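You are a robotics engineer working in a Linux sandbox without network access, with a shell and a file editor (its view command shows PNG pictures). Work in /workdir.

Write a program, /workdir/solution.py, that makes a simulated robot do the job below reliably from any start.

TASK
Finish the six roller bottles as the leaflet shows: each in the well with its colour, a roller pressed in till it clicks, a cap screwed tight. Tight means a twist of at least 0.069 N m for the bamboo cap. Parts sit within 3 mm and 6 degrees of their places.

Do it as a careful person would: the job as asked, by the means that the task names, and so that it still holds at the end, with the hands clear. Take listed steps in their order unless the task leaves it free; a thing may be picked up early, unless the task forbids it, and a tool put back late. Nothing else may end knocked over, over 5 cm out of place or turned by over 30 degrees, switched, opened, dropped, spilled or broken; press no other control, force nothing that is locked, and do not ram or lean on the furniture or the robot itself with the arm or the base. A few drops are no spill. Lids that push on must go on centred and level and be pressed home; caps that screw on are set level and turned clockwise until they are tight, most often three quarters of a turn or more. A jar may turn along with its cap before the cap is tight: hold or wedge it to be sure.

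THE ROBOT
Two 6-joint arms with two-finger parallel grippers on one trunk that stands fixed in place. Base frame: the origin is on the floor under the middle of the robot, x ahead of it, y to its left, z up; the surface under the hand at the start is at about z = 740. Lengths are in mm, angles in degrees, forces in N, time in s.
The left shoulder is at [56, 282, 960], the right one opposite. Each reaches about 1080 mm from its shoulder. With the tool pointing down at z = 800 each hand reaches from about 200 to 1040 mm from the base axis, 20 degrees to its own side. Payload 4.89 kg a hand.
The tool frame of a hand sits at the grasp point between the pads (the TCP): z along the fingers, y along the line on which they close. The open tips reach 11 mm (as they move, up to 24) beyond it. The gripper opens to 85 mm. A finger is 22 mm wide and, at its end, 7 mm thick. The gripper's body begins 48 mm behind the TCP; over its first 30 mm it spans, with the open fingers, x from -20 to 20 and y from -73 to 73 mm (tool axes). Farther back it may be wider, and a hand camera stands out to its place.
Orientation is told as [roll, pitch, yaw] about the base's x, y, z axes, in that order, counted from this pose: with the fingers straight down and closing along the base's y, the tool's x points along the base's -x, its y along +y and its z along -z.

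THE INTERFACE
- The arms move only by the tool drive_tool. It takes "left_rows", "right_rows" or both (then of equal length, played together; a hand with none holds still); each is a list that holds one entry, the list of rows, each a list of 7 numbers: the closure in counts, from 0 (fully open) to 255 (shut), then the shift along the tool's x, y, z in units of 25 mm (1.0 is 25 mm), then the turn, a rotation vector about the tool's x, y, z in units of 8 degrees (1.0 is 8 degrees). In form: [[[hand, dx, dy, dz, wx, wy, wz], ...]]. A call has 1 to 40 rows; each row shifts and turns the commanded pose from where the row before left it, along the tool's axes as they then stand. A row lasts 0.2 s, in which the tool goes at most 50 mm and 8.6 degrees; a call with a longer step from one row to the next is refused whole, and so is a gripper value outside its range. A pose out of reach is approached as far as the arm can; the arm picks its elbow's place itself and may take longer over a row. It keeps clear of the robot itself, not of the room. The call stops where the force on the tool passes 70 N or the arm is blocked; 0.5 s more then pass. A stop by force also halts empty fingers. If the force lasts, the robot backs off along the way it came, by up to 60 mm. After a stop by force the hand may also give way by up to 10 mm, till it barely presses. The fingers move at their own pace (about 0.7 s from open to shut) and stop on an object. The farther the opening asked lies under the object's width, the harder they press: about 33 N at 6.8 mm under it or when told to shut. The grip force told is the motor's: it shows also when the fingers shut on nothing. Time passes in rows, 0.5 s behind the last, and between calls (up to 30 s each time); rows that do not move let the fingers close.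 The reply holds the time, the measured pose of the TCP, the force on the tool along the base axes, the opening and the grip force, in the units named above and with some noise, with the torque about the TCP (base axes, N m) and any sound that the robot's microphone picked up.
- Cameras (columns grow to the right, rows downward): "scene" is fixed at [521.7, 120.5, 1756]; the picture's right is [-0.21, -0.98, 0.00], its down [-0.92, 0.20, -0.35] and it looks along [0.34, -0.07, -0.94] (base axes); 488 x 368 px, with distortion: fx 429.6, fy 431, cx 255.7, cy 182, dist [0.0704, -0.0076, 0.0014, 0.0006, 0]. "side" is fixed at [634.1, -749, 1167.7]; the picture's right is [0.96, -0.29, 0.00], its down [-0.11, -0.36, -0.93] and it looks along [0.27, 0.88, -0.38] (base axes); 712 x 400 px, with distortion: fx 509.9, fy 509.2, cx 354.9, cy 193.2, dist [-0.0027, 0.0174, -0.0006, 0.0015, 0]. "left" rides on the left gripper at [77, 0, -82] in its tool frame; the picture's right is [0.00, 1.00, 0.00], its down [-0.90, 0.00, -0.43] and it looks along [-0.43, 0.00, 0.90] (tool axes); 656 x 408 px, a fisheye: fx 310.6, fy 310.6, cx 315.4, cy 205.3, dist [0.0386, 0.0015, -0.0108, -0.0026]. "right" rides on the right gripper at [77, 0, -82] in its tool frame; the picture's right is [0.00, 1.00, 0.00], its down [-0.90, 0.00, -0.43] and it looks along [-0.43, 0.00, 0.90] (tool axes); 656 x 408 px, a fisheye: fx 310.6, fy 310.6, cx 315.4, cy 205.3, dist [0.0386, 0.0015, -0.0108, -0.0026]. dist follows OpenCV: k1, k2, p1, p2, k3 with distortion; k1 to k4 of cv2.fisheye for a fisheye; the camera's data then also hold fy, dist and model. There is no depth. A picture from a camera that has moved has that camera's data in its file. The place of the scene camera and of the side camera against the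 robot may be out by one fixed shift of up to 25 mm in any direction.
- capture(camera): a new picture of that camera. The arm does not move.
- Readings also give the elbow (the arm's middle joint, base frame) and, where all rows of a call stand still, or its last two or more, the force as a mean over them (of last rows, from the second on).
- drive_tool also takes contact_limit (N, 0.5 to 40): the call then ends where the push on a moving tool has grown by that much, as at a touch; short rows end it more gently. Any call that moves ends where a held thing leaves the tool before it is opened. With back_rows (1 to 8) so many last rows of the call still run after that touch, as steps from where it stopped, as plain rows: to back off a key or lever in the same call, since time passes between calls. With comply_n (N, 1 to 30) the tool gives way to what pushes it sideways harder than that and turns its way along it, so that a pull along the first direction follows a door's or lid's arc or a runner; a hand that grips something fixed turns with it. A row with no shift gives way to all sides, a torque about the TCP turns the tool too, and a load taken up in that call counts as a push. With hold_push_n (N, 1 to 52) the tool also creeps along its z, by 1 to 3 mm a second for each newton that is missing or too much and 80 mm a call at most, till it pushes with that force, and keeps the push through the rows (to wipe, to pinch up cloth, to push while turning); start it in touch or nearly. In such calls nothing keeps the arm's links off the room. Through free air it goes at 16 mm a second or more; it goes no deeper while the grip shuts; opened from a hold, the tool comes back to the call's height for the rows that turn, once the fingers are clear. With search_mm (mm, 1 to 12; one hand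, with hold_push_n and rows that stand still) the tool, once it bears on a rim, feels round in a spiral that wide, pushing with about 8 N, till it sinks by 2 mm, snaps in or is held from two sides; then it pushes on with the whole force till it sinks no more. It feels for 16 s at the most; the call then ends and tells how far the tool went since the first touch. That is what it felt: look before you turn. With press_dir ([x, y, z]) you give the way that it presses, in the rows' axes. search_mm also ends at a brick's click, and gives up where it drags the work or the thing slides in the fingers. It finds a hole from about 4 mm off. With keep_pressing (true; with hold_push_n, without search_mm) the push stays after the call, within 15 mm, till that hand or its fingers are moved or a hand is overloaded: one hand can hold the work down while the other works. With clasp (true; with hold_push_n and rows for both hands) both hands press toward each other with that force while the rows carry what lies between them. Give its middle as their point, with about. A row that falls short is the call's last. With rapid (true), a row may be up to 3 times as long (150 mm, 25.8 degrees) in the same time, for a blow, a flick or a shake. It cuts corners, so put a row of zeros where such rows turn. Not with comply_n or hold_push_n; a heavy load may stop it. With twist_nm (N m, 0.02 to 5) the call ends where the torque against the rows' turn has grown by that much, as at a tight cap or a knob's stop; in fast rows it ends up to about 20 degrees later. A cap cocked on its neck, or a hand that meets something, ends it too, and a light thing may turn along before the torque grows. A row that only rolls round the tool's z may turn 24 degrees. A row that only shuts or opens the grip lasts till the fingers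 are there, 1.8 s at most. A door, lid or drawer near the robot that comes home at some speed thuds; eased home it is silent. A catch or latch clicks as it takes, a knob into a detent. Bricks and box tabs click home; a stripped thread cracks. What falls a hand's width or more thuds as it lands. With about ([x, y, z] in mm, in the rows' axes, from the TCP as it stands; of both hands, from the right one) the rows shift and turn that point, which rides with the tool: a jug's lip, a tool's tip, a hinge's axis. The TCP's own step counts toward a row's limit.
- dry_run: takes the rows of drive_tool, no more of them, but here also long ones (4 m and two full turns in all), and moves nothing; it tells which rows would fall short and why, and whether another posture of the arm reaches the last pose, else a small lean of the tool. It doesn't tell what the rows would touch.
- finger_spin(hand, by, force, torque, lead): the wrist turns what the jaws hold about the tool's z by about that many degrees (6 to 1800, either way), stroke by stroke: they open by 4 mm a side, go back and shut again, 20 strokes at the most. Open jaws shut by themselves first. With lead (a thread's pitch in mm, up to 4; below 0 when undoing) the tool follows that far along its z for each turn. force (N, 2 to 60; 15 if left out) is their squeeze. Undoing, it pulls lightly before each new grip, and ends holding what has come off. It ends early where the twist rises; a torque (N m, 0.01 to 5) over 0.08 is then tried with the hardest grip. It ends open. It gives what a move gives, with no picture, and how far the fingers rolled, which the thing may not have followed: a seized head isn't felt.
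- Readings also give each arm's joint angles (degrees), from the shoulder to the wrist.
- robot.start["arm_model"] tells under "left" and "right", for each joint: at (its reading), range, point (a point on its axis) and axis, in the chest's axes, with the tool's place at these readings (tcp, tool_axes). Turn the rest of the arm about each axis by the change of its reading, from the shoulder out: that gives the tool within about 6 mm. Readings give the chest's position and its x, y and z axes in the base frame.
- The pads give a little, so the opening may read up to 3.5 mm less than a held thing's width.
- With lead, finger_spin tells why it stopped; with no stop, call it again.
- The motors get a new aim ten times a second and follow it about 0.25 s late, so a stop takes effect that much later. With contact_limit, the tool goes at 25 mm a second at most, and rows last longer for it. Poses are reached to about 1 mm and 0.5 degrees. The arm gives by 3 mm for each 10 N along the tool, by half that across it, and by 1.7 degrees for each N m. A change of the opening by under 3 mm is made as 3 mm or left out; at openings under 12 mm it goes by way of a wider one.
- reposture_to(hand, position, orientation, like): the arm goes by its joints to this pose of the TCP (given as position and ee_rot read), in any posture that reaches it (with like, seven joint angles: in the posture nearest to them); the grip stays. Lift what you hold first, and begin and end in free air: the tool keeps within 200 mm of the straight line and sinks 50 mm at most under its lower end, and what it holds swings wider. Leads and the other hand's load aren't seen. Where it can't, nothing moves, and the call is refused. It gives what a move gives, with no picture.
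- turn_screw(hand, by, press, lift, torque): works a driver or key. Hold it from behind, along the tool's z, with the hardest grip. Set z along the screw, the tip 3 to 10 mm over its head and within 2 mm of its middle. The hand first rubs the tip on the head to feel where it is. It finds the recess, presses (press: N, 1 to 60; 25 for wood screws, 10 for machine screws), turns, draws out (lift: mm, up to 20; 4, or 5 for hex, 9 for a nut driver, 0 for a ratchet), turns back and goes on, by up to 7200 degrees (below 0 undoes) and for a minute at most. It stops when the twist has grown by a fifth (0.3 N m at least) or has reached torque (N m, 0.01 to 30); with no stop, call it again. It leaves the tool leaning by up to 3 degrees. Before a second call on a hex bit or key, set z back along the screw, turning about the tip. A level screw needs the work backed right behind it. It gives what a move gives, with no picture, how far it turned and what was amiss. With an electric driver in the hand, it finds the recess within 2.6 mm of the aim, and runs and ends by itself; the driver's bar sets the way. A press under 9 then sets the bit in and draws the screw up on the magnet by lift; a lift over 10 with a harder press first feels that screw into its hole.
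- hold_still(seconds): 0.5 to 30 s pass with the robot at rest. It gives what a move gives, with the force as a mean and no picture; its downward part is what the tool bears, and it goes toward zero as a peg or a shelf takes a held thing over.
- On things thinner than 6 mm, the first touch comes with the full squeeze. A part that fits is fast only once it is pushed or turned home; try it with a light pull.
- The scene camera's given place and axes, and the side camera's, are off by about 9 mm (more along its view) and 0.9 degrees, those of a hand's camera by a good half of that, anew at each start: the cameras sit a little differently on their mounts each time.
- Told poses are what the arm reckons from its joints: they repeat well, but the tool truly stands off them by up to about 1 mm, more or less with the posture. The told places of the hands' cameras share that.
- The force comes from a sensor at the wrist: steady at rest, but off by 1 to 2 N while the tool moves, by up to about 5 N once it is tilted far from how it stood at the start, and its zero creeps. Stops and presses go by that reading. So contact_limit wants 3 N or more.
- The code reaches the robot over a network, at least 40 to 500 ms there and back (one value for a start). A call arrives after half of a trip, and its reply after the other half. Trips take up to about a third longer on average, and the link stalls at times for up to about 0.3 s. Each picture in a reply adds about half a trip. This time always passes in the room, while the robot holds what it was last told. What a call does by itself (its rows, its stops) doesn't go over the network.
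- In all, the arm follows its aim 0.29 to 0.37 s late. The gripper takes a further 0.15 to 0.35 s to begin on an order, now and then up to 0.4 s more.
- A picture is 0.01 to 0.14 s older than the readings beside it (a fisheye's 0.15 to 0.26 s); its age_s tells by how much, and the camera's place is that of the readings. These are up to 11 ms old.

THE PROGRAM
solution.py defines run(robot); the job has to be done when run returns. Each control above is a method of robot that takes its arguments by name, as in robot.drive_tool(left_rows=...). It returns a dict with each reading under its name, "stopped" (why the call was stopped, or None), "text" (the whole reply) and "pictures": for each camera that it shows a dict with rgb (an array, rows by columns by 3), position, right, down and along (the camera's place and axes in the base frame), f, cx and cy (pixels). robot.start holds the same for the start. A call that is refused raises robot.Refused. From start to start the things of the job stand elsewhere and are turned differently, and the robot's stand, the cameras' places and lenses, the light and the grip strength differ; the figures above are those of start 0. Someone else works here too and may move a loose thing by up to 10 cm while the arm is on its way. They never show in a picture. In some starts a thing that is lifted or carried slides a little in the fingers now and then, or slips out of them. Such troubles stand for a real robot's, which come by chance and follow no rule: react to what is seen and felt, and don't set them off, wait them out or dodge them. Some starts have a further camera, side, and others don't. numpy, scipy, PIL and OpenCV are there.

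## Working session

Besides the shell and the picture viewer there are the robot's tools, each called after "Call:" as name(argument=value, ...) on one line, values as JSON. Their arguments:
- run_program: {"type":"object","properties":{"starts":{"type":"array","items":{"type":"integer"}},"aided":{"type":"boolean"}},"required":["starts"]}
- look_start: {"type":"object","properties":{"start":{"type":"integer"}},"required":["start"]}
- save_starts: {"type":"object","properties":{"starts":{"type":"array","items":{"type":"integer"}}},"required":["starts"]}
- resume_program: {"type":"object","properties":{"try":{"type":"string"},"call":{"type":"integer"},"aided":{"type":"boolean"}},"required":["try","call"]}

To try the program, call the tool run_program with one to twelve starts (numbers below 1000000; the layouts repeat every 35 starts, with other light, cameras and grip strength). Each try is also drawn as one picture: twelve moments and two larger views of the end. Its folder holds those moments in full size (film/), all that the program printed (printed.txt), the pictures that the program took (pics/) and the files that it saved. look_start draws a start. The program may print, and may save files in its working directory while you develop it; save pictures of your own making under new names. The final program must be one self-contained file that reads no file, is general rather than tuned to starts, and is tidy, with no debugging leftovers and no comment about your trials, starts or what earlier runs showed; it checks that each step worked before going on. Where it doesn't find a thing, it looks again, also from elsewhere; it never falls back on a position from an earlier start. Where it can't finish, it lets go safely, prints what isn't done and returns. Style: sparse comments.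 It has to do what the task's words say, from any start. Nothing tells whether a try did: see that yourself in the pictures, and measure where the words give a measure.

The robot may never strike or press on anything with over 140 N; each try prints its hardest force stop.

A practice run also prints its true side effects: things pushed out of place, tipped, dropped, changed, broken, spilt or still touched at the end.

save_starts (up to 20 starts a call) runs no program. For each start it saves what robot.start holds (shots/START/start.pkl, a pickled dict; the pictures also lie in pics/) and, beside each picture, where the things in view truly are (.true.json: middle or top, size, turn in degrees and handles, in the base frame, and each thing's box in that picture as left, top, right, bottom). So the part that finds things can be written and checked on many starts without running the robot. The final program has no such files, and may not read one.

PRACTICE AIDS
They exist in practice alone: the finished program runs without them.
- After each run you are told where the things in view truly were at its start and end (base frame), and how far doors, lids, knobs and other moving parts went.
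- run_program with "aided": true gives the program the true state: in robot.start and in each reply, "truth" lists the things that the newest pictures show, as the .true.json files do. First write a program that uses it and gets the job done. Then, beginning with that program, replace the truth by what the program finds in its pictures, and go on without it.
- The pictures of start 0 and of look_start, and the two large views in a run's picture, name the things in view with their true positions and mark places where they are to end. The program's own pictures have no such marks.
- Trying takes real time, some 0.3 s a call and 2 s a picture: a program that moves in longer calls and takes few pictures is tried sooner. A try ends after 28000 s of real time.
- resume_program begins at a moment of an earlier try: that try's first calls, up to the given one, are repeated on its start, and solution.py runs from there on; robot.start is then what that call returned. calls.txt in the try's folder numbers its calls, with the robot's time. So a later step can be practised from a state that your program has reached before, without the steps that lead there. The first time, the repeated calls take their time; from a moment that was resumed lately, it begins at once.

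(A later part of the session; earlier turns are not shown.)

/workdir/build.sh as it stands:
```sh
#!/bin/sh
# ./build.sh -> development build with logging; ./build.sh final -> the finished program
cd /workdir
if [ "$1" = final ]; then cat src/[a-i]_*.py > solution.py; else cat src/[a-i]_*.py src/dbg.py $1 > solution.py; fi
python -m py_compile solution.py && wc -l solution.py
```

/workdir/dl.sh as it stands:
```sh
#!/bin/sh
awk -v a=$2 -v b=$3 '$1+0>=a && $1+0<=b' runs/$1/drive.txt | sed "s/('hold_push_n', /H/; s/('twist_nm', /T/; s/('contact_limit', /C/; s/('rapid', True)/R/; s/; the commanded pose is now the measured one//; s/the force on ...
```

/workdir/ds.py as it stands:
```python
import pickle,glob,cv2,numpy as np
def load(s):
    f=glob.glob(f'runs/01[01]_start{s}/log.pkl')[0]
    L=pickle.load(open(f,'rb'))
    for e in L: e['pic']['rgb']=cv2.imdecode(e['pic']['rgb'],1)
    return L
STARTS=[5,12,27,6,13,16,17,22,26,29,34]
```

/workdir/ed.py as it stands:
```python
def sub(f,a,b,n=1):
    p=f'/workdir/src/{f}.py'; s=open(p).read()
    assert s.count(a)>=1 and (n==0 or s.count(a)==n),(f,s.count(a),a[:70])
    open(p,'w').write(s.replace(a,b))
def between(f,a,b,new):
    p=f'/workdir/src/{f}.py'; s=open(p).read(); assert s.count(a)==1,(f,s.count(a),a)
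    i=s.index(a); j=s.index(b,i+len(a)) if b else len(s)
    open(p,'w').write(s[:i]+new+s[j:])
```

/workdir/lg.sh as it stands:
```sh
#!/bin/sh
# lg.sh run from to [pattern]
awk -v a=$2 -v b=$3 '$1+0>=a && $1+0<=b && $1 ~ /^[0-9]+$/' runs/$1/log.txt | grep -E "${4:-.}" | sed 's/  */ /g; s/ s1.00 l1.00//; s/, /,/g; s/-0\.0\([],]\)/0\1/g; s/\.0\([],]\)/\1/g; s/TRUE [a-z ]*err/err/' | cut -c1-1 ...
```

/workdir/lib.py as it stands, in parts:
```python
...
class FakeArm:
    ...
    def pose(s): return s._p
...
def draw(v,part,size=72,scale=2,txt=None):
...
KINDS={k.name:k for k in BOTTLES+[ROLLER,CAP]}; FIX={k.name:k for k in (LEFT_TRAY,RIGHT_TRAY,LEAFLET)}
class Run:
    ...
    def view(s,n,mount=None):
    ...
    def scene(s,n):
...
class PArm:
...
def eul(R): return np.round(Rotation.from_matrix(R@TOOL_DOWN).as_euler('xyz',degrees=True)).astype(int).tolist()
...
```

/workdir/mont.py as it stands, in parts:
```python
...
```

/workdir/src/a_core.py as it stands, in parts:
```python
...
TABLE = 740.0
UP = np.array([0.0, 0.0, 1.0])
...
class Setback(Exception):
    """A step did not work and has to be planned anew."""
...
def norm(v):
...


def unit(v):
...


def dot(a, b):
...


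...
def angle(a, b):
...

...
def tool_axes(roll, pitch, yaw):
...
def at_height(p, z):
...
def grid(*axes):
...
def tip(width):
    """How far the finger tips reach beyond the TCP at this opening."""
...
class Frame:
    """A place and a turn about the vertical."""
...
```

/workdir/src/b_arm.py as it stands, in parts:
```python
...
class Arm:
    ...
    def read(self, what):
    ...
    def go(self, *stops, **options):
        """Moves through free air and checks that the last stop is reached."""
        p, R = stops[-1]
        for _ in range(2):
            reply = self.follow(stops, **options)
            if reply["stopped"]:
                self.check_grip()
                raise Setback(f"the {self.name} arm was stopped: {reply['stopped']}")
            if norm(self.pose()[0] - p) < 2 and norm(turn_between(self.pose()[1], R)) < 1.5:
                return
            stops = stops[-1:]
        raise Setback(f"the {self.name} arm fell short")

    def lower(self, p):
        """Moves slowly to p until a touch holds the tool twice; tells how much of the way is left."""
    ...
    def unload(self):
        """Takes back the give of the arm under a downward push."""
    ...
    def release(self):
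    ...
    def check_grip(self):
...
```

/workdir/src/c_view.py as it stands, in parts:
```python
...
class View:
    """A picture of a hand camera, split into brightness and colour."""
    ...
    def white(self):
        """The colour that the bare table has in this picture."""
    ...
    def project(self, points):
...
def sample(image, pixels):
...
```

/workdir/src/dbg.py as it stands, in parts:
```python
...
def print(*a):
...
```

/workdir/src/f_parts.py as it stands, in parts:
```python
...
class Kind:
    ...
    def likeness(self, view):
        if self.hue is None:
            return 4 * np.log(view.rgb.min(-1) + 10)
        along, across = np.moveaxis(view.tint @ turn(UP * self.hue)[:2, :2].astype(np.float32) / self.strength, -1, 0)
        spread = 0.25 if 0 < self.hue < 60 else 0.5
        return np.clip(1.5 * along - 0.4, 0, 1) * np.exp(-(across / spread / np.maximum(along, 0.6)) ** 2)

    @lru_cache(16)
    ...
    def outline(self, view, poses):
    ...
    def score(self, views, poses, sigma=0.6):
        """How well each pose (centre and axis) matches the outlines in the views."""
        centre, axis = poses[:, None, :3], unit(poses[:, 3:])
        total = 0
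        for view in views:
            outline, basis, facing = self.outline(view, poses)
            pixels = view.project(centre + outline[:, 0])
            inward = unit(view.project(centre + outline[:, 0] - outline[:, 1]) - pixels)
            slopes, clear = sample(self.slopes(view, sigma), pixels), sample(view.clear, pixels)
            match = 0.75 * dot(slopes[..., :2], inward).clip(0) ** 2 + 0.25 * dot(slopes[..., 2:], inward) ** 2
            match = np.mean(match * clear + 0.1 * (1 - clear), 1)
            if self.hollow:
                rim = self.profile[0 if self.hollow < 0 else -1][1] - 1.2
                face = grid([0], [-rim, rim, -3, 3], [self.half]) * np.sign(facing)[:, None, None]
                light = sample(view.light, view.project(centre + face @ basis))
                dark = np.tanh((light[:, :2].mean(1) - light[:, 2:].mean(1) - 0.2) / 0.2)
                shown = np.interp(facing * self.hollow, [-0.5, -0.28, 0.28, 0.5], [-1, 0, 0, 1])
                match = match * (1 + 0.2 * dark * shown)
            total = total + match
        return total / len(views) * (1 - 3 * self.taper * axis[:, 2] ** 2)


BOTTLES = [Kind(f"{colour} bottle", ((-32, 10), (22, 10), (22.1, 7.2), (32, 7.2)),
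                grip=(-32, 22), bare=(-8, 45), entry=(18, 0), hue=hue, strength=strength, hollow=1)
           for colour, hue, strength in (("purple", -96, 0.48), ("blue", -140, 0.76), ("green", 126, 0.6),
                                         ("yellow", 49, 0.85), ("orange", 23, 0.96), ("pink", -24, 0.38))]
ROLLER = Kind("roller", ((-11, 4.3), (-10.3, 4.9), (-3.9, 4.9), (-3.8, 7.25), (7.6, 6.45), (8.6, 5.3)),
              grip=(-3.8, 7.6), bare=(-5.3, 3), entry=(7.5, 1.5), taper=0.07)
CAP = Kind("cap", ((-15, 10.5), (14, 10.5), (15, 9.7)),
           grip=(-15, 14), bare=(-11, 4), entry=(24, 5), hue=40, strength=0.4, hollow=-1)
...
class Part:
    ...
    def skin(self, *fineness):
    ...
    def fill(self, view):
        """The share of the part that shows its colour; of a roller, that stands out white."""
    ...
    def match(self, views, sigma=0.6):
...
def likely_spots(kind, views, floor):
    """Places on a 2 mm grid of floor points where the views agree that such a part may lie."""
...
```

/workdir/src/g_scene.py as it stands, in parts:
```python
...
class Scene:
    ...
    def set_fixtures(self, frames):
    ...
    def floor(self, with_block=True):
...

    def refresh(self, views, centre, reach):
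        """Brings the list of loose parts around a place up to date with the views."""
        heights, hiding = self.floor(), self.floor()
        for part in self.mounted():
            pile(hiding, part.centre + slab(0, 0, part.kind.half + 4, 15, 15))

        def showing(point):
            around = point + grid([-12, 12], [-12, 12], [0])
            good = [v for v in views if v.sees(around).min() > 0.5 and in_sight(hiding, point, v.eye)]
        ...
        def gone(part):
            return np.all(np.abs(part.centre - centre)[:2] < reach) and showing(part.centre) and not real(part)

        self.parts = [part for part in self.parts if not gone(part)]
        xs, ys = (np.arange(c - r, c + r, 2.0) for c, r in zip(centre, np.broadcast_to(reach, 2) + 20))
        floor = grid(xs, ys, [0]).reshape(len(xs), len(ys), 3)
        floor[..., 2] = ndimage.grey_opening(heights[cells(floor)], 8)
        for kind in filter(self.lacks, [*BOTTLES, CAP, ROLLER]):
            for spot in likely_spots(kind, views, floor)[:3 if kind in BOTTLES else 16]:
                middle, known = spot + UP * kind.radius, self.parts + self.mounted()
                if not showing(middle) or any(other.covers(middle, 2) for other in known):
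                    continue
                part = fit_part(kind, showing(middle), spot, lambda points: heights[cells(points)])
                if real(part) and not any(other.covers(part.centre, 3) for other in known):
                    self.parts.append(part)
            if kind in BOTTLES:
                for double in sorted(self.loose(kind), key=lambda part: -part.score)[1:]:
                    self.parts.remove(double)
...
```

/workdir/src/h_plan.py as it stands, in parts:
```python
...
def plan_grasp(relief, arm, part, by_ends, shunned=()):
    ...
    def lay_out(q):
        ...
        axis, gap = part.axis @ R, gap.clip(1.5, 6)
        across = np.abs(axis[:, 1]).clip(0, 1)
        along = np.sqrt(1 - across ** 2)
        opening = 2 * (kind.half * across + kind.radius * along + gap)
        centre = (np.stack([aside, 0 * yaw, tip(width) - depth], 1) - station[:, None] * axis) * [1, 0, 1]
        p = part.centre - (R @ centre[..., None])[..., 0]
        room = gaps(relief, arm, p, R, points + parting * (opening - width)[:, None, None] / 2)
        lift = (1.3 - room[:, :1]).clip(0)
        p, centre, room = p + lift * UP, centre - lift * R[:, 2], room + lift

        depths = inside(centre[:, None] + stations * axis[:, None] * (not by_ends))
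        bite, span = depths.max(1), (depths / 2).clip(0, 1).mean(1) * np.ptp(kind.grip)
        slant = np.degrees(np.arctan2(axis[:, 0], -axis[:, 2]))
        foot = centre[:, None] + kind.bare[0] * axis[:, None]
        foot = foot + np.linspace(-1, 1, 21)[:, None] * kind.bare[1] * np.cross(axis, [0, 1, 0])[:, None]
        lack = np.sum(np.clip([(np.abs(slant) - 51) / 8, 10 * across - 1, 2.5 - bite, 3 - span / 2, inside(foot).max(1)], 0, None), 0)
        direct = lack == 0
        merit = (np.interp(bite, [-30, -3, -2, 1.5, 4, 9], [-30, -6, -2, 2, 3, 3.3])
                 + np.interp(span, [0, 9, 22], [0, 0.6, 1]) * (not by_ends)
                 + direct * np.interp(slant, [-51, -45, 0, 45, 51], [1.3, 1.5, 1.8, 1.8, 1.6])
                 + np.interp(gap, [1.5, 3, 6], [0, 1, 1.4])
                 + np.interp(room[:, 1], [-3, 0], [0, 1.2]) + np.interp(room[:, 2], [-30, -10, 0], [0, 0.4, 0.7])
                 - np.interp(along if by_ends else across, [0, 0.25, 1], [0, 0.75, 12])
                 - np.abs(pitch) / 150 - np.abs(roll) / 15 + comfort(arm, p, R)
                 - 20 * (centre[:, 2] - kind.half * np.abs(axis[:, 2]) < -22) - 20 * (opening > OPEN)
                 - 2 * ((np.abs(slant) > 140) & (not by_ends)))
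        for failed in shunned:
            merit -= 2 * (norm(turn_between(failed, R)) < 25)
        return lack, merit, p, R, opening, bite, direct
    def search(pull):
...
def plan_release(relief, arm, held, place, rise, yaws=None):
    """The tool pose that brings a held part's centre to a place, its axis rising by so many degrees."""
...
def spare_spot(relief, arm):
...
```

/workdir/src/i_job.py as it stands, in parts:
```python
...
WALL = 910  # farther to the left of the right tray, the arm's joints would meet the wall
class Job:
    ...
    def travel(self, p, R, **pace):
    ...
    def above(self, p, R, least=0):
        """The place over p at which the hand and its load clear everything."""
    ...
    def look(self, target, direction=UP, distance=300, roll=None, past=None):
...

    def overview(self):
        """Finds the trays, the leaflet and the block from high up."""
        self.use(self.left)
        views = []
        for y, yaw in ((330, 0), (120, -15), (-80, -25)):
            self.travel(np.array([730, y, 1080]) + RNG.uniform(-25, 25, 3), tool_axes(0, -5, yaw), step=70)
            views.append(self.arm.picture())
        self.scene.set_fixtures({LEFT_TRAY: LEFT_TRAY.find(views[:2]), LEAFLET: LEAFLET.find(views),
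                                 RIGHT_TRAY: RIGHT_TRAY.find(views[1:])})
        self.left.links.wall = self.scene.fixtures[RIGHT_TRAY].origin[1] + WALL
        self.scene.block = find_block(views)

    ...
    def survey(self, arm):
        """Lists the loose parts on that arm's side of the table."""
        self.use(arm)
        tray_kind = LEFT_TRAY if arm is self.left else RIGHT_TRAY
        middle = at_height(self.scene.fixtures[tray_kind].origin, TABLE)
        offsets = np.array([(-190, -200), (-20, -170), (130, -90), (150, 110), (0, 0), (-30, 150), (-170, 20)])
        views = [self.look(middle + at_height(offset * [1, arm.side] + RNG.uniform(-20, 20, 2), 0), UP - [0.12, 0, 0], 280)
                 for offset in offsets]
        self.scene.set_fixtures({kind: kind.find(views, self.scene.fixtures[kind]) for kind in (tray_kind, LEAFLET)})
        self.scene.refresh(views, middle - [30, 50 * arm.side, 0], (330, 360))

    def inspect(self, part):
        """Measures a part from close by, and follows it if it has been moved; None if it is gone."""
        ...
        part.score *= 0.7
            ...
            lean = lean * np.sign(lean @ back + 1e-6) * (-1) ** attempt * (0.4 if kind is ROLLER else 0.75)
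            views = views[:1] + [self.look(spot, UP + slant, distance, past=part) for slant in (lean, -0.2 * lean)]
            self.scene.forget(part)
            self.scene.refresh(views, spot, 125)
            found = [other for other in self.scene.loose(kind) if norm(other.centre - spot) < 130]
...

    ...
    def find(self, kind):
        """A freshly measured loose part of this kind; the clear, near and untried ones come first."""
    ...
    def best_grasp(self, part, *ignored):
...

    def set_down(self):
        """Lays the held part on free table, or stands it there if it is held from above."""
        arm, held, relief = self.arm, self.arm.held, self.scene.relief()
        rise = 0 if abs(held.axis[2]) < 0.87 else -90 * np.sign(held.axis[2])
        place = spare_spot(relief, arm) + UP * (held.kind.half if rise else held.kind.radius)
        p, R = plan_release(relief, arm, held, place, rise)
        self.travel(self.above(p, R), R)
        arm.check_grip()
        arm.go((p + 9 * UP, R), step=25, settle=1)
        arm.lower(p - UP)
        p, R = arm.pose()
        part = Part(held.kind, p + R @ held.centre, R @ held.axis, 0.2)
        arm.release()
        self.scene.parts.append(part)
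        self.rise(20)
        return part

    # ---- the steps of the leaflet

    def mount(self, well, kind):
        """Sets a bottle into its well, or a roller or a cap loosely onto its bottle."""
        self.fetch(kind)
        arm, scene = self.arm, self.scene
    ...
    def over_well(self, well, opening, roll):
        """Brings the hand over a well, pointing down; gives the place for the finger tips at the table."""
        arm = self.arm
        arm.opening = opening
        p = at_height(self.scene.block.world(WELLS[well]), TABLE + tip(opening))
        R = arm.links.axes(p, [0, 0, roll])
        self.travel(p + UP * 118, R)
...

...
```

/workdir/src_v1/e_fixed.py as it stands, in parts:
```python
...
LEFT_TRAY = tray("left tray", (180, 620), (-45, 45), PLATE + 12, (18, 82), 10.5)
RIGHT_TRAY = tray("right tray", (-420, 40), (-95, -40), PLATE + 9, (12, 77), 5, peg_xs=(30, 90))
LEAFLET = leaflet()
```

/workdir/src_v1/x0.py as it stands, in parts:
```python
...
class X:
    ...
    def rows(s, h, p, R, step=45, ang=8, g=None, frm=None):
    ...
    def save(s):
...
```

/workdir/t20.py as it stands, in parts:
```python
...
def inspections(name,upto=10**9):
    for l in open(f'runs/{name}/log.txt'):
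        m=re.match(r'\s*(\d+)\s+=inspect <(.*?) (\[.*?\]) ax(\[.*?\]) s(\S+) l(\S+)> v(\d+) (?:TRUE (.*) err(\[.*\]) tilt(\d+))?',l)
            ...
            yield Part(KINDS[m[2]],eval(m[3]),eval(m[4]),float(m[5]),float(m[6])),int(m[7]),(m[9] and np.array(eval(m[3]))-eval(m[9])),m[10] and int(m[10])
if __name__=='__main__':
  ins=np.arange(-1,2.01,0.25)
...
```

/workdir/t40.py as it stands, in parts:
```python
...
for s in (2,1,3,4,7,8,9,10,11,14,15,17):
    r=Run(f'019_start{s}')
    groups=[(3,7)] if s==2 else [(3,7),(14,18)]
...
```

```bash
cd /workdir; cat > e3.py <<'EOF'
from ed import *
sub('h_plan',"""        p, centre, room = p + lift * UP, centre - lift * R[:, 2], room + lift

""","""        p, centre, room = p + lift * UP, centre - lift * R[:, 2], room + lift
        tips = grid([-11, 11], [-0.5, 0.5], [1]) * np.stack([1 + 0 * yaw, opening, tip(opening)], 1)[:, None]
        tips = (tips - centre[:, None]) @ np.swapaxes(R, 1, 2)
        beside = np.hypot(dot(tips, unit(R[:, None, :, 1] * [1, 1, 0])), tips[..., 2].clip(0)).min(1)
        play = gap - np.maximum(np.abs(centre[:, 1]), opening / 2 - beside)

""")
sub('h_plan',"np.interp(gap, [1.5, 3, 6], [0, 1, 1.4])","np.interp(play, [-10, 1.5, 3, 6], [-23, 0, 1, 1.4])")
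EOF
python e3.py
cat > t41.py <<'EOF'
from lib import *
import re,sys
def picks(name):
    last=None
    for l in open(f'runs/{name}/log.txt'):
        m=re.search(r'=inspect <.*> v(\d+)',l)
        if m: last=int(m[1])
        m=re.match(r'\s*(\d+)\s+pick <(.*?) (\[.*?\]) ax(\[.*?\]) s(\S+) l(\S+)> (G.*)',l)
        if m: yield int(m[1]),last,Part(KINDS[m[2]],eval(m[3]),eval(m[4]),float(m[5]),float(m[6])),m[7]
class J(Job):
    def __init__(s,sc):
        s.left,s.right=s.arms=[PArm(1),PArm(-1)]; s.arm=s.right; s.scene=sc; s.failures=[]
        s.left.links.wall=sc.fixtures[RIGHT_TRAY].origin[1]+WALL
def replan(name,call):
    r=Run(name)
    for c,n,p,g in picks(name):
        if c==call:
            sc=r.scene(n); sc.parts=[q for q in sc.parts if norm(q.centre-p.centre)>10]+[p]; j=J(sc)
            print(name,c,g)
            for i in range(2):
                G=j.best_grasp(p); print('    ->',round(G.merit,1),G.arm.name,np.round(G.p,1),eul(G.R),'roll',round(90-angle(G.R[:,1],UP)),round(G.opening),round(G.bite,1),G.direct)
if __name__=='__main__':
    for s in (1,3,4,7,8,9,10,11,14,15,17):
        L=open(f'runs/019_start{s}/log.txt').read().split('\n')
        for c,n,p,g in picks(f'019_start{s}'):
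            R=tool_axes(*eval(re.search(r'R(\[.*?\])',g)[1])); roll=90-angle(R[:,1],UP)
            if abs(roll)>3:
                i=[k for k,l in enumerate(L) if re.match(rf'\s*{c}\s+pick',l)][0]
                res=[l for l in L[i:i+8] if '=pick' in l or '!!' in l][0]
                print(s,c,p.kind.name,round(roll),'ok' if '=pick' in res else 'FAIL',end='; ')
    print()
    for a in (('019_start3',366),('019_start10',405),('019_start3',288),('019_start10',245),('019_start4',196),('019_start14',354),('019_start14',465)): replan(*a)
EOF
time python t41.py
```

```text
1 288 roller -7 ok; 3 288 roller -16 FAIL; 3 366 roller -25 FAIL; 3 389 roller 25 FAIL; 3 398 roller 25 FAIL; 3 409 roller 16 FAIL; 3 418 roller -25 FAIL; 3 431 roller -25 FAIL; 3 557 cap 11 ok; 3 685 cap -7 ok; 4 196 roller 19 FAIL; 8 825 roller 10 ok; 8 1569 cap 13 ok; 10 215 roller 11 ok; 10 245 roller 17 FAIL; 10 334 roller -14 ok; 10 405 roller 25 FAIL; 10 414 roller -19 FAIL; 10 425 roller 25 FAIL; 10 530 cap 12 ok; 10 674 cap -13 ok; 11 258 roller -8 ok; 11 550 cap 11 ok; 11 608 cap 7 ok; 14 266 roller 25 FAIL; 14 333 roller -14 FAIL; 14 353 roller -25 FAIL; 14 363 roller 14 ok; 14 464 roller 25 FAIL; 14 475 roller -25 FAIL; 15 220 roller -14 ok; 15 644 cap 12 ok; 17 388 roller 8 ok; 
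019_start3 366 G(m4.7 right [742.9,-163.9,779.3] R[-34,41,107] o20 b3.1 d1)
    -> 2.8 right [ 748.9 -176.5  779.5] [0, 26, 21] roll 0 32 1.5 False
    -> 2.9 right [ 748.8 -176.5  779.5] [0, 25, 20] roll 0 31 1.6 False
019_start10 405 G(m4.6 right [813.2,-99.4,777.6] R[39,48,-33] o20 b3.2 d1)
    -> 4.4 right [801.  -88.5 779.4] [0, 19, 16] roll 0 37 1.5 False
    -> 4.4 right [801.3 -88.4 779.3] [0, 20, 16] roll 0 36 1.7 False
019_start3 288 G(m4.1 right [751.6,-180.7,780.7] R[-18,-25,136] o25 b2.0 d0)
    -> 3.1 right [ 748.6 -177.1  779.5] [0, 25, 21] roll 0 32 1.6 False
    -> 3.1 right [ 747.3 -177.6  779.4] [0, 23, 21] roll 0 31 1.4 False
019_start10 245 G(m4.6 left [807.4,-90.7,778.9] R[17,-2,-61] o24 b2.2 d0)
    -> 3.6 right [801.8 -85.  779.4] [0, 19, 15] roll 0 32 1.5 False
    -> 3.5 right [802.3 -84.9 779.2] [0, 20, 14] roll 0 37 1.7 False
019_start4 196 G(m5.6 right [691.9,-120.1,777.4] R[19,1,-81] o26 b4.0 d0)
    -> 6.2 right [ 685.6 -119.   773.5] [0, 0, 7] roll 0 35 5.7 False
    -> 6.2 right [ 685.8 -119.   773.5] [0, 0, 7] roll 0 35 5.7 False
real	0m48.565s
user	0m48.805s
sys	0m0.627s
```

```bash
cd /workdir; ./lg.sh 019_start9 520 590 'pick|inspect|set_down|PRINT|STOP|survey' | head -30
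cat > t42.py <<'EOF'
from lib import *
from t20 import inspections
import pickle
# collect all cap inspections with truth
D=[]
for d in sorted(glob.glob('runs/01[79]_start*')):
    name=d.split('/')[1]
    for p,n,true,tilt in inspections(name):
        if p.kind is CAP: D.append((name,n,p.centre,p.axis,p.score,p.lead,true,tilt))
pickle.dump(D,open('caps.pkl','wb')); print(len(D))
r=Run('019_start9'); print([t for t in r.E[100]['truth'] if 'cap' in t['name']][0])
EOF
python t42.py
```

```text
 520 =pick <cap [-4.8,0,25.6] ax[0.72,0,-0.7]> 20.40
 572 inspect <cap [920.6,-161.3,758.5] ax[-0.99,-0.1,0] s0.35 l0.01>
 576 =inspect <cap [921.3,-162.1,758.5] ax[0.99,0.12,0] s0.48 l0.08> v94 err[0.3,-0.1,0.5] tilt90
 576 pick <cap [921.3,-162.1,758.5] ax[0.99,0.12,0] s0.48 l0.08> G(m7.4 right [925.9,-161.6,773.8] R[0,-1,7] o33 b9.1 d0)
 581 =pick <cap [5.2,0,14.8] ax[-1,0,0.02]> 20.40
 584 !! set_down the right arm fell short
 584 PRINT yellow bottle,cap: the right arm fell short
 590 !! set_down the right arm fell short
251
{'name': 'bamboo cap', 'centre': [805.0, 54.0, 815.0], 'size': [21.0, 21.0, 30.0], 'yaw': -72.0, 'tilt': 0, 'foot_top_z': [800.0, 830.0]}
```

```bash
cd /workdir; ./lg.sh 019_start9 360 520 '=pick|=inspect|set_down|PRINT|STOP|survey' | head -30
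cat > t43.py <<'EOF'
from lib import *
D=pickle.load(open('caps.pkl','rb')); R={}
by={}
for name,n,c,ax,s,l,true,tilt in D:
    r=R.setdefault(name,None) or Run(name); R[name]=r
    p=Part(CAP,c,ax); V=[r.view(n-1),r.view(n)]
    by.setdefault(name,[]).append((max(p.fill(v) for v in V),p.match(V,2)))
for k,a in by.items():
    a=np.array(a); print(k,len(a),'fill',np.round(np.sort(a[:,0])[:3],2),'match',np.round(np.sort(a[:,1])[:3],2))
EOF
python t43.py
```

```text
 378 =inspect <cap [754,-224.2,758.5] ax[0.13,0.99,0] s0.36 l0.09> v76 err[0,-0.2,0.5] tilt89
 383 =pick <cap [-5.8,0,19.7] ax[0,1,0]> 30.00
 388 =set_down <cap [579.6,-269.9,750.7] ax[0,1,0] s0.20 l1.00>
 392 =inspect None v78 None
 396 =inspect <cap [761.8,-303.5,758.5] ax[-0.44,0.9,0] s0.39 l0.06> v80 err[-0.2,0.5,0.5] tilt90
 401 =pick <cap [-2.8,0,18.8] ax[-0.71,0,-0.71]> 20.00
 455 =inspect <cap [775.5,-353.1,750.5] ax[-0.94,0.35,0] s0.40 l0.06> v84 
 460 =pick <cap [6,0,20.6] ax[0.71,0,-0.71]> 20.40
 515 =inspect <cap [916.3,-250.6,758.5] ax[-0.86,0.51,0] s0.45 l0.07> v89 err[0.3,-0.6,0.5] tilt90
 520 =pick <cap [-4.8,0,25.6] ax[0.72,0,-0.7]> 20.40
017_start0 15 fill [1. 1. 1.] match [0.48 0.5  0.51]
017_start12 15 fill [1. 1. 1.] match [0.49 0.49 0.49]
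017_start13 13 fill [1. 1. 1.] match [0.5  0.51 0.51]
017_start16 31 fill [1. 1. 1.] match [0.33 0.33 0.33]
017_start22 22 fill [1. 1. 1.] match [0.48 0.49 0.49]
017_start27 13 fill [0.77 0.77 0.78] match [0.43 0.45 0.46]
017_start5 21 fill [1. 1. 1.] match [0.5  0.51 0.51]
017_start6 14 fill [0.78 0.89 0.93] match [0.44 0.45 0.45]
019_start1 10 fill [1. 1. 1.] match [0.42 0.45 0.46]
019_start10 11 fill [1. 1. 1.] match [0.49 0.51 0.51]
019_start11 8 fill [1. 1. 1.] match [0.5  0.51 0.53]
019_start14 9 fill [1. 1. 1.] match [0.51 0.52 0.52]
019_start15 7 fill [1. 1. 1.] match [0.51 0.53 0.53]
019_start17 9 fill [0.99 1.   1.  ] match [0.49 0.51 0.51]
019_start3 9 fill [1. 1. 1.] match [0.48 0.48 0.5 ]
019_start4 9 fill [1. 1. 1.] match [0.49 0.5  0.5 ]
019_start7 9 fill [1. 1. 1.] match [0.48 0.51 0.51]
019_start8 20 fill [1. 1. 1.] match [0.45 0.48 0.48]
019_start9 6 fill [0.7  0.82 0.95] match [0.47 0.49 0.51]
```

```bash
cd /workdir; cat > t44.py <<'EOF'
from lib import *
r=Run('019_start9'); ims=[]
for n,c,ax in ((78,[579.6,-269.9,750.7],[0,1,0]),(84,[775.5,-353.1,750.5],[-0.94,0.35,0]),(76,[754,-224.2,758.5],[0.13,0.99,0])):
    p=Part(CAP,c,ax)
    for k in (n-1,n):
        v=r.view(k); ims.append(draw(v,p,80,2,f'{k} f{p.fill(v):.2f}'))
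        core=v.project(p.centre+0.7*(p.skin(12,8)-p.centre)); px=sample(v.rgb,core); like=sample(CAP.likeness(v),core)
        print(k,np.round(v.white(),2),'low',np.round(np.median(px[like<=0.25],0)) if (like<=.25).any() else '', 'ok',np.round(np.median(px[like>0.25],0)),'table',np.round(sample(v.rgb,v.project(p.centre+[-40,0,-10]))), 'clipped',np.mean(v.rgb.max(-1)>250).round(2))
Image.fromarray(np.hstack(ims)).save('v/a.png')
EOF
python t44.py
```

```text
77 [0.99 1.01 1.  ] low [255. 254. 220.] ok [232. 193. 136.] table [250. 251. 249.] clipped 0.44
78 [0.99 1.   1.01] low [254. 254. 218.] ok [213. 175. 123.] table [241. 243. 243.] clipped 0.27
83 [0.97 1.01 1.02] low [255. 255. 231.] ok [251. 226. 165.] table [219. 234. 242.] clipped 0.15
84 [0.99 1.01 1.01] low  ok [249. 217. 155.] table [226. 227. 226.] clipped 0.18
75 [0.99 1.   1.01] low [255. 253. 200.] ok [253. 228. 162.] table [166. 186. 208.] clipped 0.2
76 [0.98 1.   1.01] low [255. 254. 213.] ok [252. 229. 157.] table [173. 194. 214.] clipped 0.14
```

View /workdir/v/a.png

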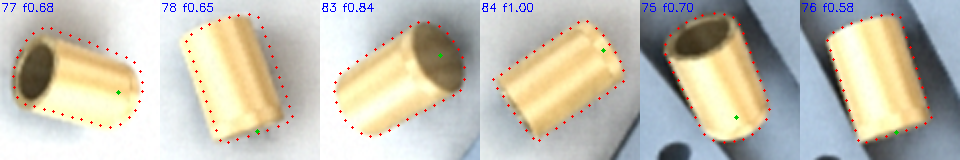

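```bash
cd /workdir; cat > e4.py <<'EOF'
from ed import *
sub('f_parts',"""        return np.clip(1.5 * along - 0.4, 0, 1) * np.exp(-(across / spread / np.maximum(along, 0.6)) ** 2)
""","""        like = np.clip(1.5 * along - 0.4, 0, 1) * np.exp(-(across / spread / np.maximum(along, 0.6)) ** 2)
        if self is CAP:  # in glare, bamboo fades to pale yellow
            yellow = np.minimum(view.rgb[..., 1] - view.rgb[..., 2], 290 * view.tint[..., 1])
            like = np.maximum(like, (view.rgb[..., 0] > 251) * np.clip(yellow / 15 - 0.8, 0, 1))
        return like
""")
# expected spot
sub('g_scene',"def refresh(self, views, centre, reach):","def refresh(self, views, centre, reach, expected=None):")
sub('g_scene',"""            for spot in likely_spots(kind, views, floor)[:3 if kind in BOTTLES else 16]:
""","""            spots = list(likely_spots(kind, views, floor)[:3 if kind in BOTTLES else 16])
            for spot in spots + [floor[len(xs) // 2, len(ys) // 2]] * (kind is expected):
""")
sub('i_job',"self.scene.refresh(views, spot, 125)","self.scene.refresh(views, spot, 125, kind)")
# wall after survey
sub('i_job',"""        self.scene.set_fixtures({LEFT_TRAY: LEFT_TRAY.find(views[:2]), LEAFLET: LEAFLET.find(views),
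                                 RIGHT_TRAY: RIGHT_TRAY.find(views[1:])})
        self.left.links.wall = self.scene.fixtures[RIGHT_TRAY].origin[1] + WALL
""","""        self.note_fixtures({LEFT_TRAY: LEFT_TRAY.find(views[:2]), LEAFLET: LEAFLET.find(views),
                            RIGHT_TRAY: RIGHT_TRAY.find(views[1:])})
""")
sub('i_job',"self.scene.set_fixtures({kind: kind.find","self.note_fixtures({kind: kind.find")
sub('i_job',"""    def overview(self):
""","""    def note_fixtures(self, frames):
        self.scene.set_fixtures(frames)
        self.left.links.wall = self.scene.fixtures[RIGHT_TRAY].origin[1] + WALL

    def overview(self):
""")
EOF
python e4.py; python t44.py >/dev/null; cat > t45.py <<'EOF'
from lib import *
# table brightness per camera over the runs
out=[]
for d in sorted(glob.glob('runs/01[79]_start*')):
    name=d.split('/')[1]; r=Run(name)
    if len(r.E)<25: continue
    for a in (7,18):
        out.append((name[-7:],r.E[a]['arm'][0],int(np.median([np.percentile(r.view(n).rgb.max(-1),75) for n in range(a,a+7,2)]))))
print(sorted(x[2] for x in out)); print([x for x in out if x[2]>225 or x[2]<140])
EOF
python t45.py; ./dl.sh 019_start9 581 590
```

```text
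[145, 150, 151, 158, 165, 166, 172, 174, 175, 178, 178, 180, 181, 183, 185, 188, 191, 193, 193, 194, 198, 199, 199, 200, 203, 203, 203, 210, 210, 210, 214, 215, 224, 228, 236, 245, 251, 252]
[('start10', 'r', 236), ('start15', 'l', 245), ('start15', 'r', 228), ('_start7', 'r', 252), ('_start9', 'r', 251)]
581 r n4 [] [925.9,-161.6,804.0] [-0.1,-1.0,6.4] [-0.3,0.0,-0.6] [0.0,-0.05,-0.02] 20.4  
582 r n12 [] [585.4,-271.1,787.5] [0.0,-1.0,0.3] [0.3,0.0,0.2] [0.01,0.04,0.0] 20.4  
583 r n2 [] [586.8,-270.9,784.6] [0.1,-1.2,0.3] [-2.2,-1.0,24.2] [0.04,0.17,0.02] 20.0  
584 r n2 [] [587.3,-270.8,784.4] [0.0,-1.2,-0.2] [-1.5,-3.8,47.4] [0.01,0.25,0.03] 20.0  
585 r n3 [] [586.4,-270.7,784.5] [0.1,-1.1,-0.2] [1.5,-3.1,23.7] [0.03,-0.01,0.02] 20.0  
586 r n3 [] [584.4,-270.0,784.8] [-0.4,-0.8,-0.3] [0.5,-1.5,3.2] [0.05,0.02,0.01] 20.0  
587 r n3 [] [584.3,-270.0,794.3] [-0.3,-0.7,-0.2] [-0.3,-0.1,-0.5] [0.02,-0.05,-0.02] 20.0  
588 r n3 [] [585.0,-269.5,786.8] [0.1,-1.1,-0.2] [-0.3,-0.2,0.6] [0.04,-0.05,0.01] 20.0  
589 r n2 [] [587.1,-269.6,784.1] [0.2,-1.5,-0.2] [0.2,0.9,23.7] [0.01,0.09,-0.01] 20.0  
590 r n2 [] [587.5,-269.5,783.9] [0.0,-1.2,0.2] [1.2,0.6,46.2] [-0.02,0.12,-0.01] 20.0  
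```

```bash
cd /workdir; cat > e5.py <<'EOF'
from ed import *
between('i_job',"    def set_down(self):","    # ---- the steps of the leaflet",'''    def set_down(self):
        """Lays the held part on free table, or stands it there if it is held from above."""
        arm, held = self.arm, self.arm.held
        rise = 0 if abs(held.axis[2]) < 0.87 else -90 * np.sign(held.axis[2])
        for last_try in (False, True):
            relief = self.scene.relief()
            place = spare_spot(relief, arm) + UP * (held.kind.half if rise else held.kind.radius)
            p, R = plan_release(relief, arm, held, place, rise)
            self.travel(self.above(p, R, 35), R)
            arm.check_grip()
            short = arm.lower(p - UP)
            p, R = arm.pose()
            part = Part(held.kind, p + R @ held.centre, R @ held.axis, 0.2)
            self.scene.parts.append(part)  # after an early touch, this marks the place as taken
            if short < 8 or last_try:
                break
            self.rise(20)
        arm.release()
        self.rise(20)
        return part

''')
sub('b_arm',"""                return
            stops = stops[-1:]
""","""                return
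            if norm(self.read("force")) > 15:
                raise Setback(f"the {self.name} arm met something")
            stops = stops[-1:]
""")
sub('i_job',"""        arm = self.arm
        if arm.held is None and arm.opening == 0:
""","""        arm = self.arm
        arm.unload()
        if arm.held is None and arm.opening == 0:
""")
EOF
python e5.py
cat > t46.py <<'EOF'
from lib import *
D=pickle.load(open('caps.pkl','rb')); R={}; rows=[]
for name,n,c,ax,s,l,true,tilt in D:
    if name=='017_start16' and c[0]>1000: continue
    if name not in R: R[name]=Run(name)
    r=R[name]; p=Part(CAP,c,ax)
    for v in (r.view(n-1),r.view(n)):
        o,basis,facing=CAP.outline(v,p.pose()); f=facing[0]; B=basis[0]; sg=np.sign(f)
        if abs(f)<0.28: continue
        L=lambda P: sample(v.light,v.project(p.centre+np.array(P,float)@B))
        rim=L([(0,-9.3,15*sg),(0,9.3,15*sg)]); mid=L([(0,-3,15*sg),(0,3,15*sg)]).mean(); side=L([(10.5,0,8*sg)])[0]
        prof=L([(0,y,15*sg) for y in np.arange(-12,12.1,1)]); prof2=L([(y,0,15*sg) for y in np.arange(-12,12.1,1)])
        rows.append(dict(name=name,n=v.n,open=f<0,f=abs(f),d=rim.mean()-mid,side=side-mid,prof=prof,prof2=prof2,up=abs(ax[2]),im=draw(v,Part(CAP,c,ax),64,2,f'{name[9:]} {v.n} {"O" if f<0 else "C"} {rim.mean()-mid:.2f} {side-mid:.2f}')))
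pickle.dump(rows,open('ends.pkl','wb'))
for o in (True,False):
    a=np.array([(x['d'],x['side']) for x in rows if x['open']==o and x['up']<0.5]); print(o,len(a)); print(np.round(np.percentile(a,[0,2,5,25,50,75,95,98,100],axis=0).T,2))
O=sorted([x for x in rows if x['open']],key=lambda x:x['d'])[:8]; C=sorted([x for x in rows if not x['open']],key=lambda x:-x['d'])[:8]; C2=sorted([x for x in rows if not x['open']],key=lambda x:-x['side'])[:8]
Image.fromarray(np.vstack([np.hstack([x['im'] for x in g]) for g in (O,C,C2)])).save('v/a.png')
EOF
python t46.py
```

```text
True 147
[[0.28 0.32 0.4  0.52 0.7  0.85 1.06 1.18 1.27]
 [0.62 0.67 0.75 1.04 1.24 1.46 1.69 1.81 2.15]]
False 89
[[-0.13 -0.11 -0.09 -0.03  0.02  0.07  0.1   0.11  0.14]
 [ 0.09  0.2   0.25  0.52  0.61  0.71  0.82  0.88  1.17]]
```

View /workdir/v/a.png

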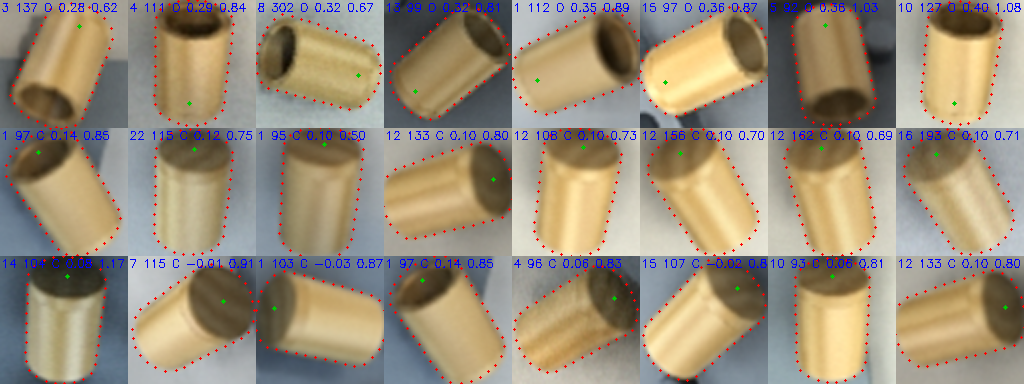

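```bash
cd /workdir; cat > t47.py <<'EOF'
import pickle,numpy as np
rows=[x for x in pickle.load(open('ends.pkl','rb')) if x['up']<0.5]
for x in rows:
    if (x['name'],x['n']) in (('019_start1',97),('019_start8',271)): x['open']=True; print(x['n'],np.round(x['prof']-x['prof'][12],2))
y=np.arange(-12,12.1)
def feat(x,rims,mids,sh,f1,f2):
    I=lambda a: np.interp(np.array(a)+sh,y,x['prof'])
    return f1([I(-np.array(rims)).max(),I(rims).max()])-f2(I(mids))
for rims,mids,f1,f2 in (([9.3],[-3,3],np.mean,np.mean),([9.3],[-5,0,5],np.mean,np.min),([8.3,9.3],[-5,0,5],np.mean,np.min),([8.7],[-5,0,5],np.mean,np.min),([8.3,9.3],[-5,0,5],np.min,np.min),([8,9,10],[-5,0,5],np.min,np.min),([8.5],[-5,0,5],np.max,np.min)):
    o=np.array([min(feat(x,rims,mids,s,f1,f2) for s in (-.7,0,.7)) for x in rows if x['open']]); c=np.array([max(feat(x,rims,mids,s,f1,f2) for s in (-.7,0,.7)) for x in rows if not x['open']])
    print(rims,mids,f1.__name__,f2.__name__,'open',np.round(np.percentile(o,[0,1,3,10,50]),2),'closed',np.round(np.percentile(c,[50,90,97,100]),2))
EOF
python t47.py
```

```text
97 [ 0.23  0.18  0.1   0.07  0.12  0.14  0.09  0.03 -0.   -0.02  0.01  0.02
  0.   -0.06 -0.13 -0.18 -0.19 -0.16 -0.09 -0.01  0.03  0.03  0.01  0.09
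  0.16]
271 [ 0.11  0.04 -0.07 -0.12 -0.04 -0.04 -0.16 -0.1  -0.01  0.08  0.11  0.04
  0.    0.    0.   -0.02 -0.05 -0.08 -0.18 -0.13 -0.06 -0.07 -0.09  0.1
  0.2 ]
[9.3] [-3, 3] mean mean open [-0.12  0.15  0.26  0.37  0.63] closed [0.06 0.14 0.17 0.18]
[9.3] [-5, 0, 5] mean min open [0.01 0.21 0.36 0.47 0.74] closed [0.1  0.17 0.2  0.34]
[8.3, 9.3] [-5, 0, 5] mean min open [0.04 0.28 0.41 0.52 0.76] closed [0.11 0.18 0.2  0.34]
[8.7] [-5, 0, 5] mean min open [0.02 0.23 0.33 0.45 0.68] closed [0.08 0.12 0.15 0.32]
[8.3, 9.3] [-5, 0, 5] min min open [0.03 0.18 0.29 0.4  0.69] closed [0.06 0.12 0.13 0.34]
[8, 9, 10] [-5, 0, 5] min min open [0.04 0.21 0.34 0.5  0.78] closed [0.11 0.2  0.27 0.35]
[8.5] [-5, 0, 5] max min open [0.03 0.27 0.41 0.5  0.76] closed [0.11 0.17 0.21 0.35]
```

```bash
cd /workdir; cat > e6.py <<'EOF'
from ed import *
sub('f_parts',"""                rim = self.profile[0 if self.hollow < 0 else -1][1] - 1.2
                face = grid([0], [-rim, rim, -3, 3], [self.half]) * np.sign(facing)[:, None, None]
""","""                across = self.profile[0 if self.hollow < 0 else -1][1] * np.array([-0.85, 0.85, -0.45, 0, 0.45])
                face = grid([0], across, [self.half]) * np.sign(facing)[:, None, None]
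""")
sub('f_parts',"light[:, 2:].mean(1) - 0.2)","light[:, 2:].min(1) - 0.2)")
sub('i_job',"""            views = views[:1] + [self.look(spot, UP + slant, distance, past=part) for slant in (lean, -0.2 * lean)]
""","""            slants = lean, -lean * (0.9 if kind is CAP else 0.2)
            views = views[:1] + [self.look(spot, UP + slant, distance, past=part) for slant in slants]
""")
EOF
python e6.py; ./build.sh
cat > t48.py <<'EOF'
from lib import *
import sys
def gview(r,n,target):
    e=r.E[n]; a=FakeArm(e['arm']); a.mount=e['mount']; a._p=e['pose']; a._w=e['width']
    pic=dict(e['pic']); im=np.array(Image.open(r.files[n]).convert('RGB')).astype(float)
    if target: im=(im*target/np.percentile(im.max(-1),75)).clip(0,255)
    pic['rgb']=im.astype(np.uint8); return View(pic,a)
for name in sys.argv[1:]:
    r=Run(name)
    for target in (0,285,115):
        sc=r.scene(25); sc.parts=[]; sc.block=Frame(*r.E[24]['block']); T={}
        for a,side,fx in ((7,1,LEFT_TRAY),(18,-1,RIGHT_TRAY)):
            V=[gview(r,n,target) for n in range(a,a+7)]
            sc.refresh(V,at_height(sc.fixtures[fx].origin,TABLE)-[30,50*side,0],(330,360))
            for n in range(a,a+7):
                for t in r.E[n]['truth']:
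                    if t['name']!='bottle block': T[tuple(np.round(np.array(t['centre'])/4))]=t
        key=lambda k: k.name.split()[0] if k in BOTTLES else 'steel' if k is ROLLER else 'bamboo'
        miss=[t['name'] for t in T.values() if not any(key(p.kind) in t['name'] and norm(p.centre-t['centre'])<12 for p in sc.parts)]
        print(name,target,[sum(p.kind in K for p in sc.parts) for K in (BOTTLES,[ROLLER],[CAP])],miss,flush=True)
EOF
(timeout 550 python t48.py 019_start1 019_start9 > o1.txt & timeout 550 python t48.py 019_start4 019_start11 > o2.txt; wait); cat o1.txt o2.txt
```

```text
1709 solution.py
019_start1 0 [5, 6, 7] ['green roller bottle']
019_start1 285 [6, 6, 7] ['steel roller']
019_start1 115 [5, 6, 7] ['green roller bottle']
019_start9 0 [6, 7, 7] []
019_start9 285 [6, 5, 7] ['steel roller', 'steel roller', 'steel roller']
019_start9 115 [6, 6, 4] ['bamboo cap', 'steel roller', 'bamboo cap']
019_start4 0 [6, 6, 7] []
019_start4 285 [6, 6, 7] []
019_start4 115 [6, 6, 7] []
019_start11 0 [6, 6, 7] []
019_start11 285 [6, 5, 7] ['steel roller', 'steel roller']
019_start11 115 [6, 6, 7] []
```

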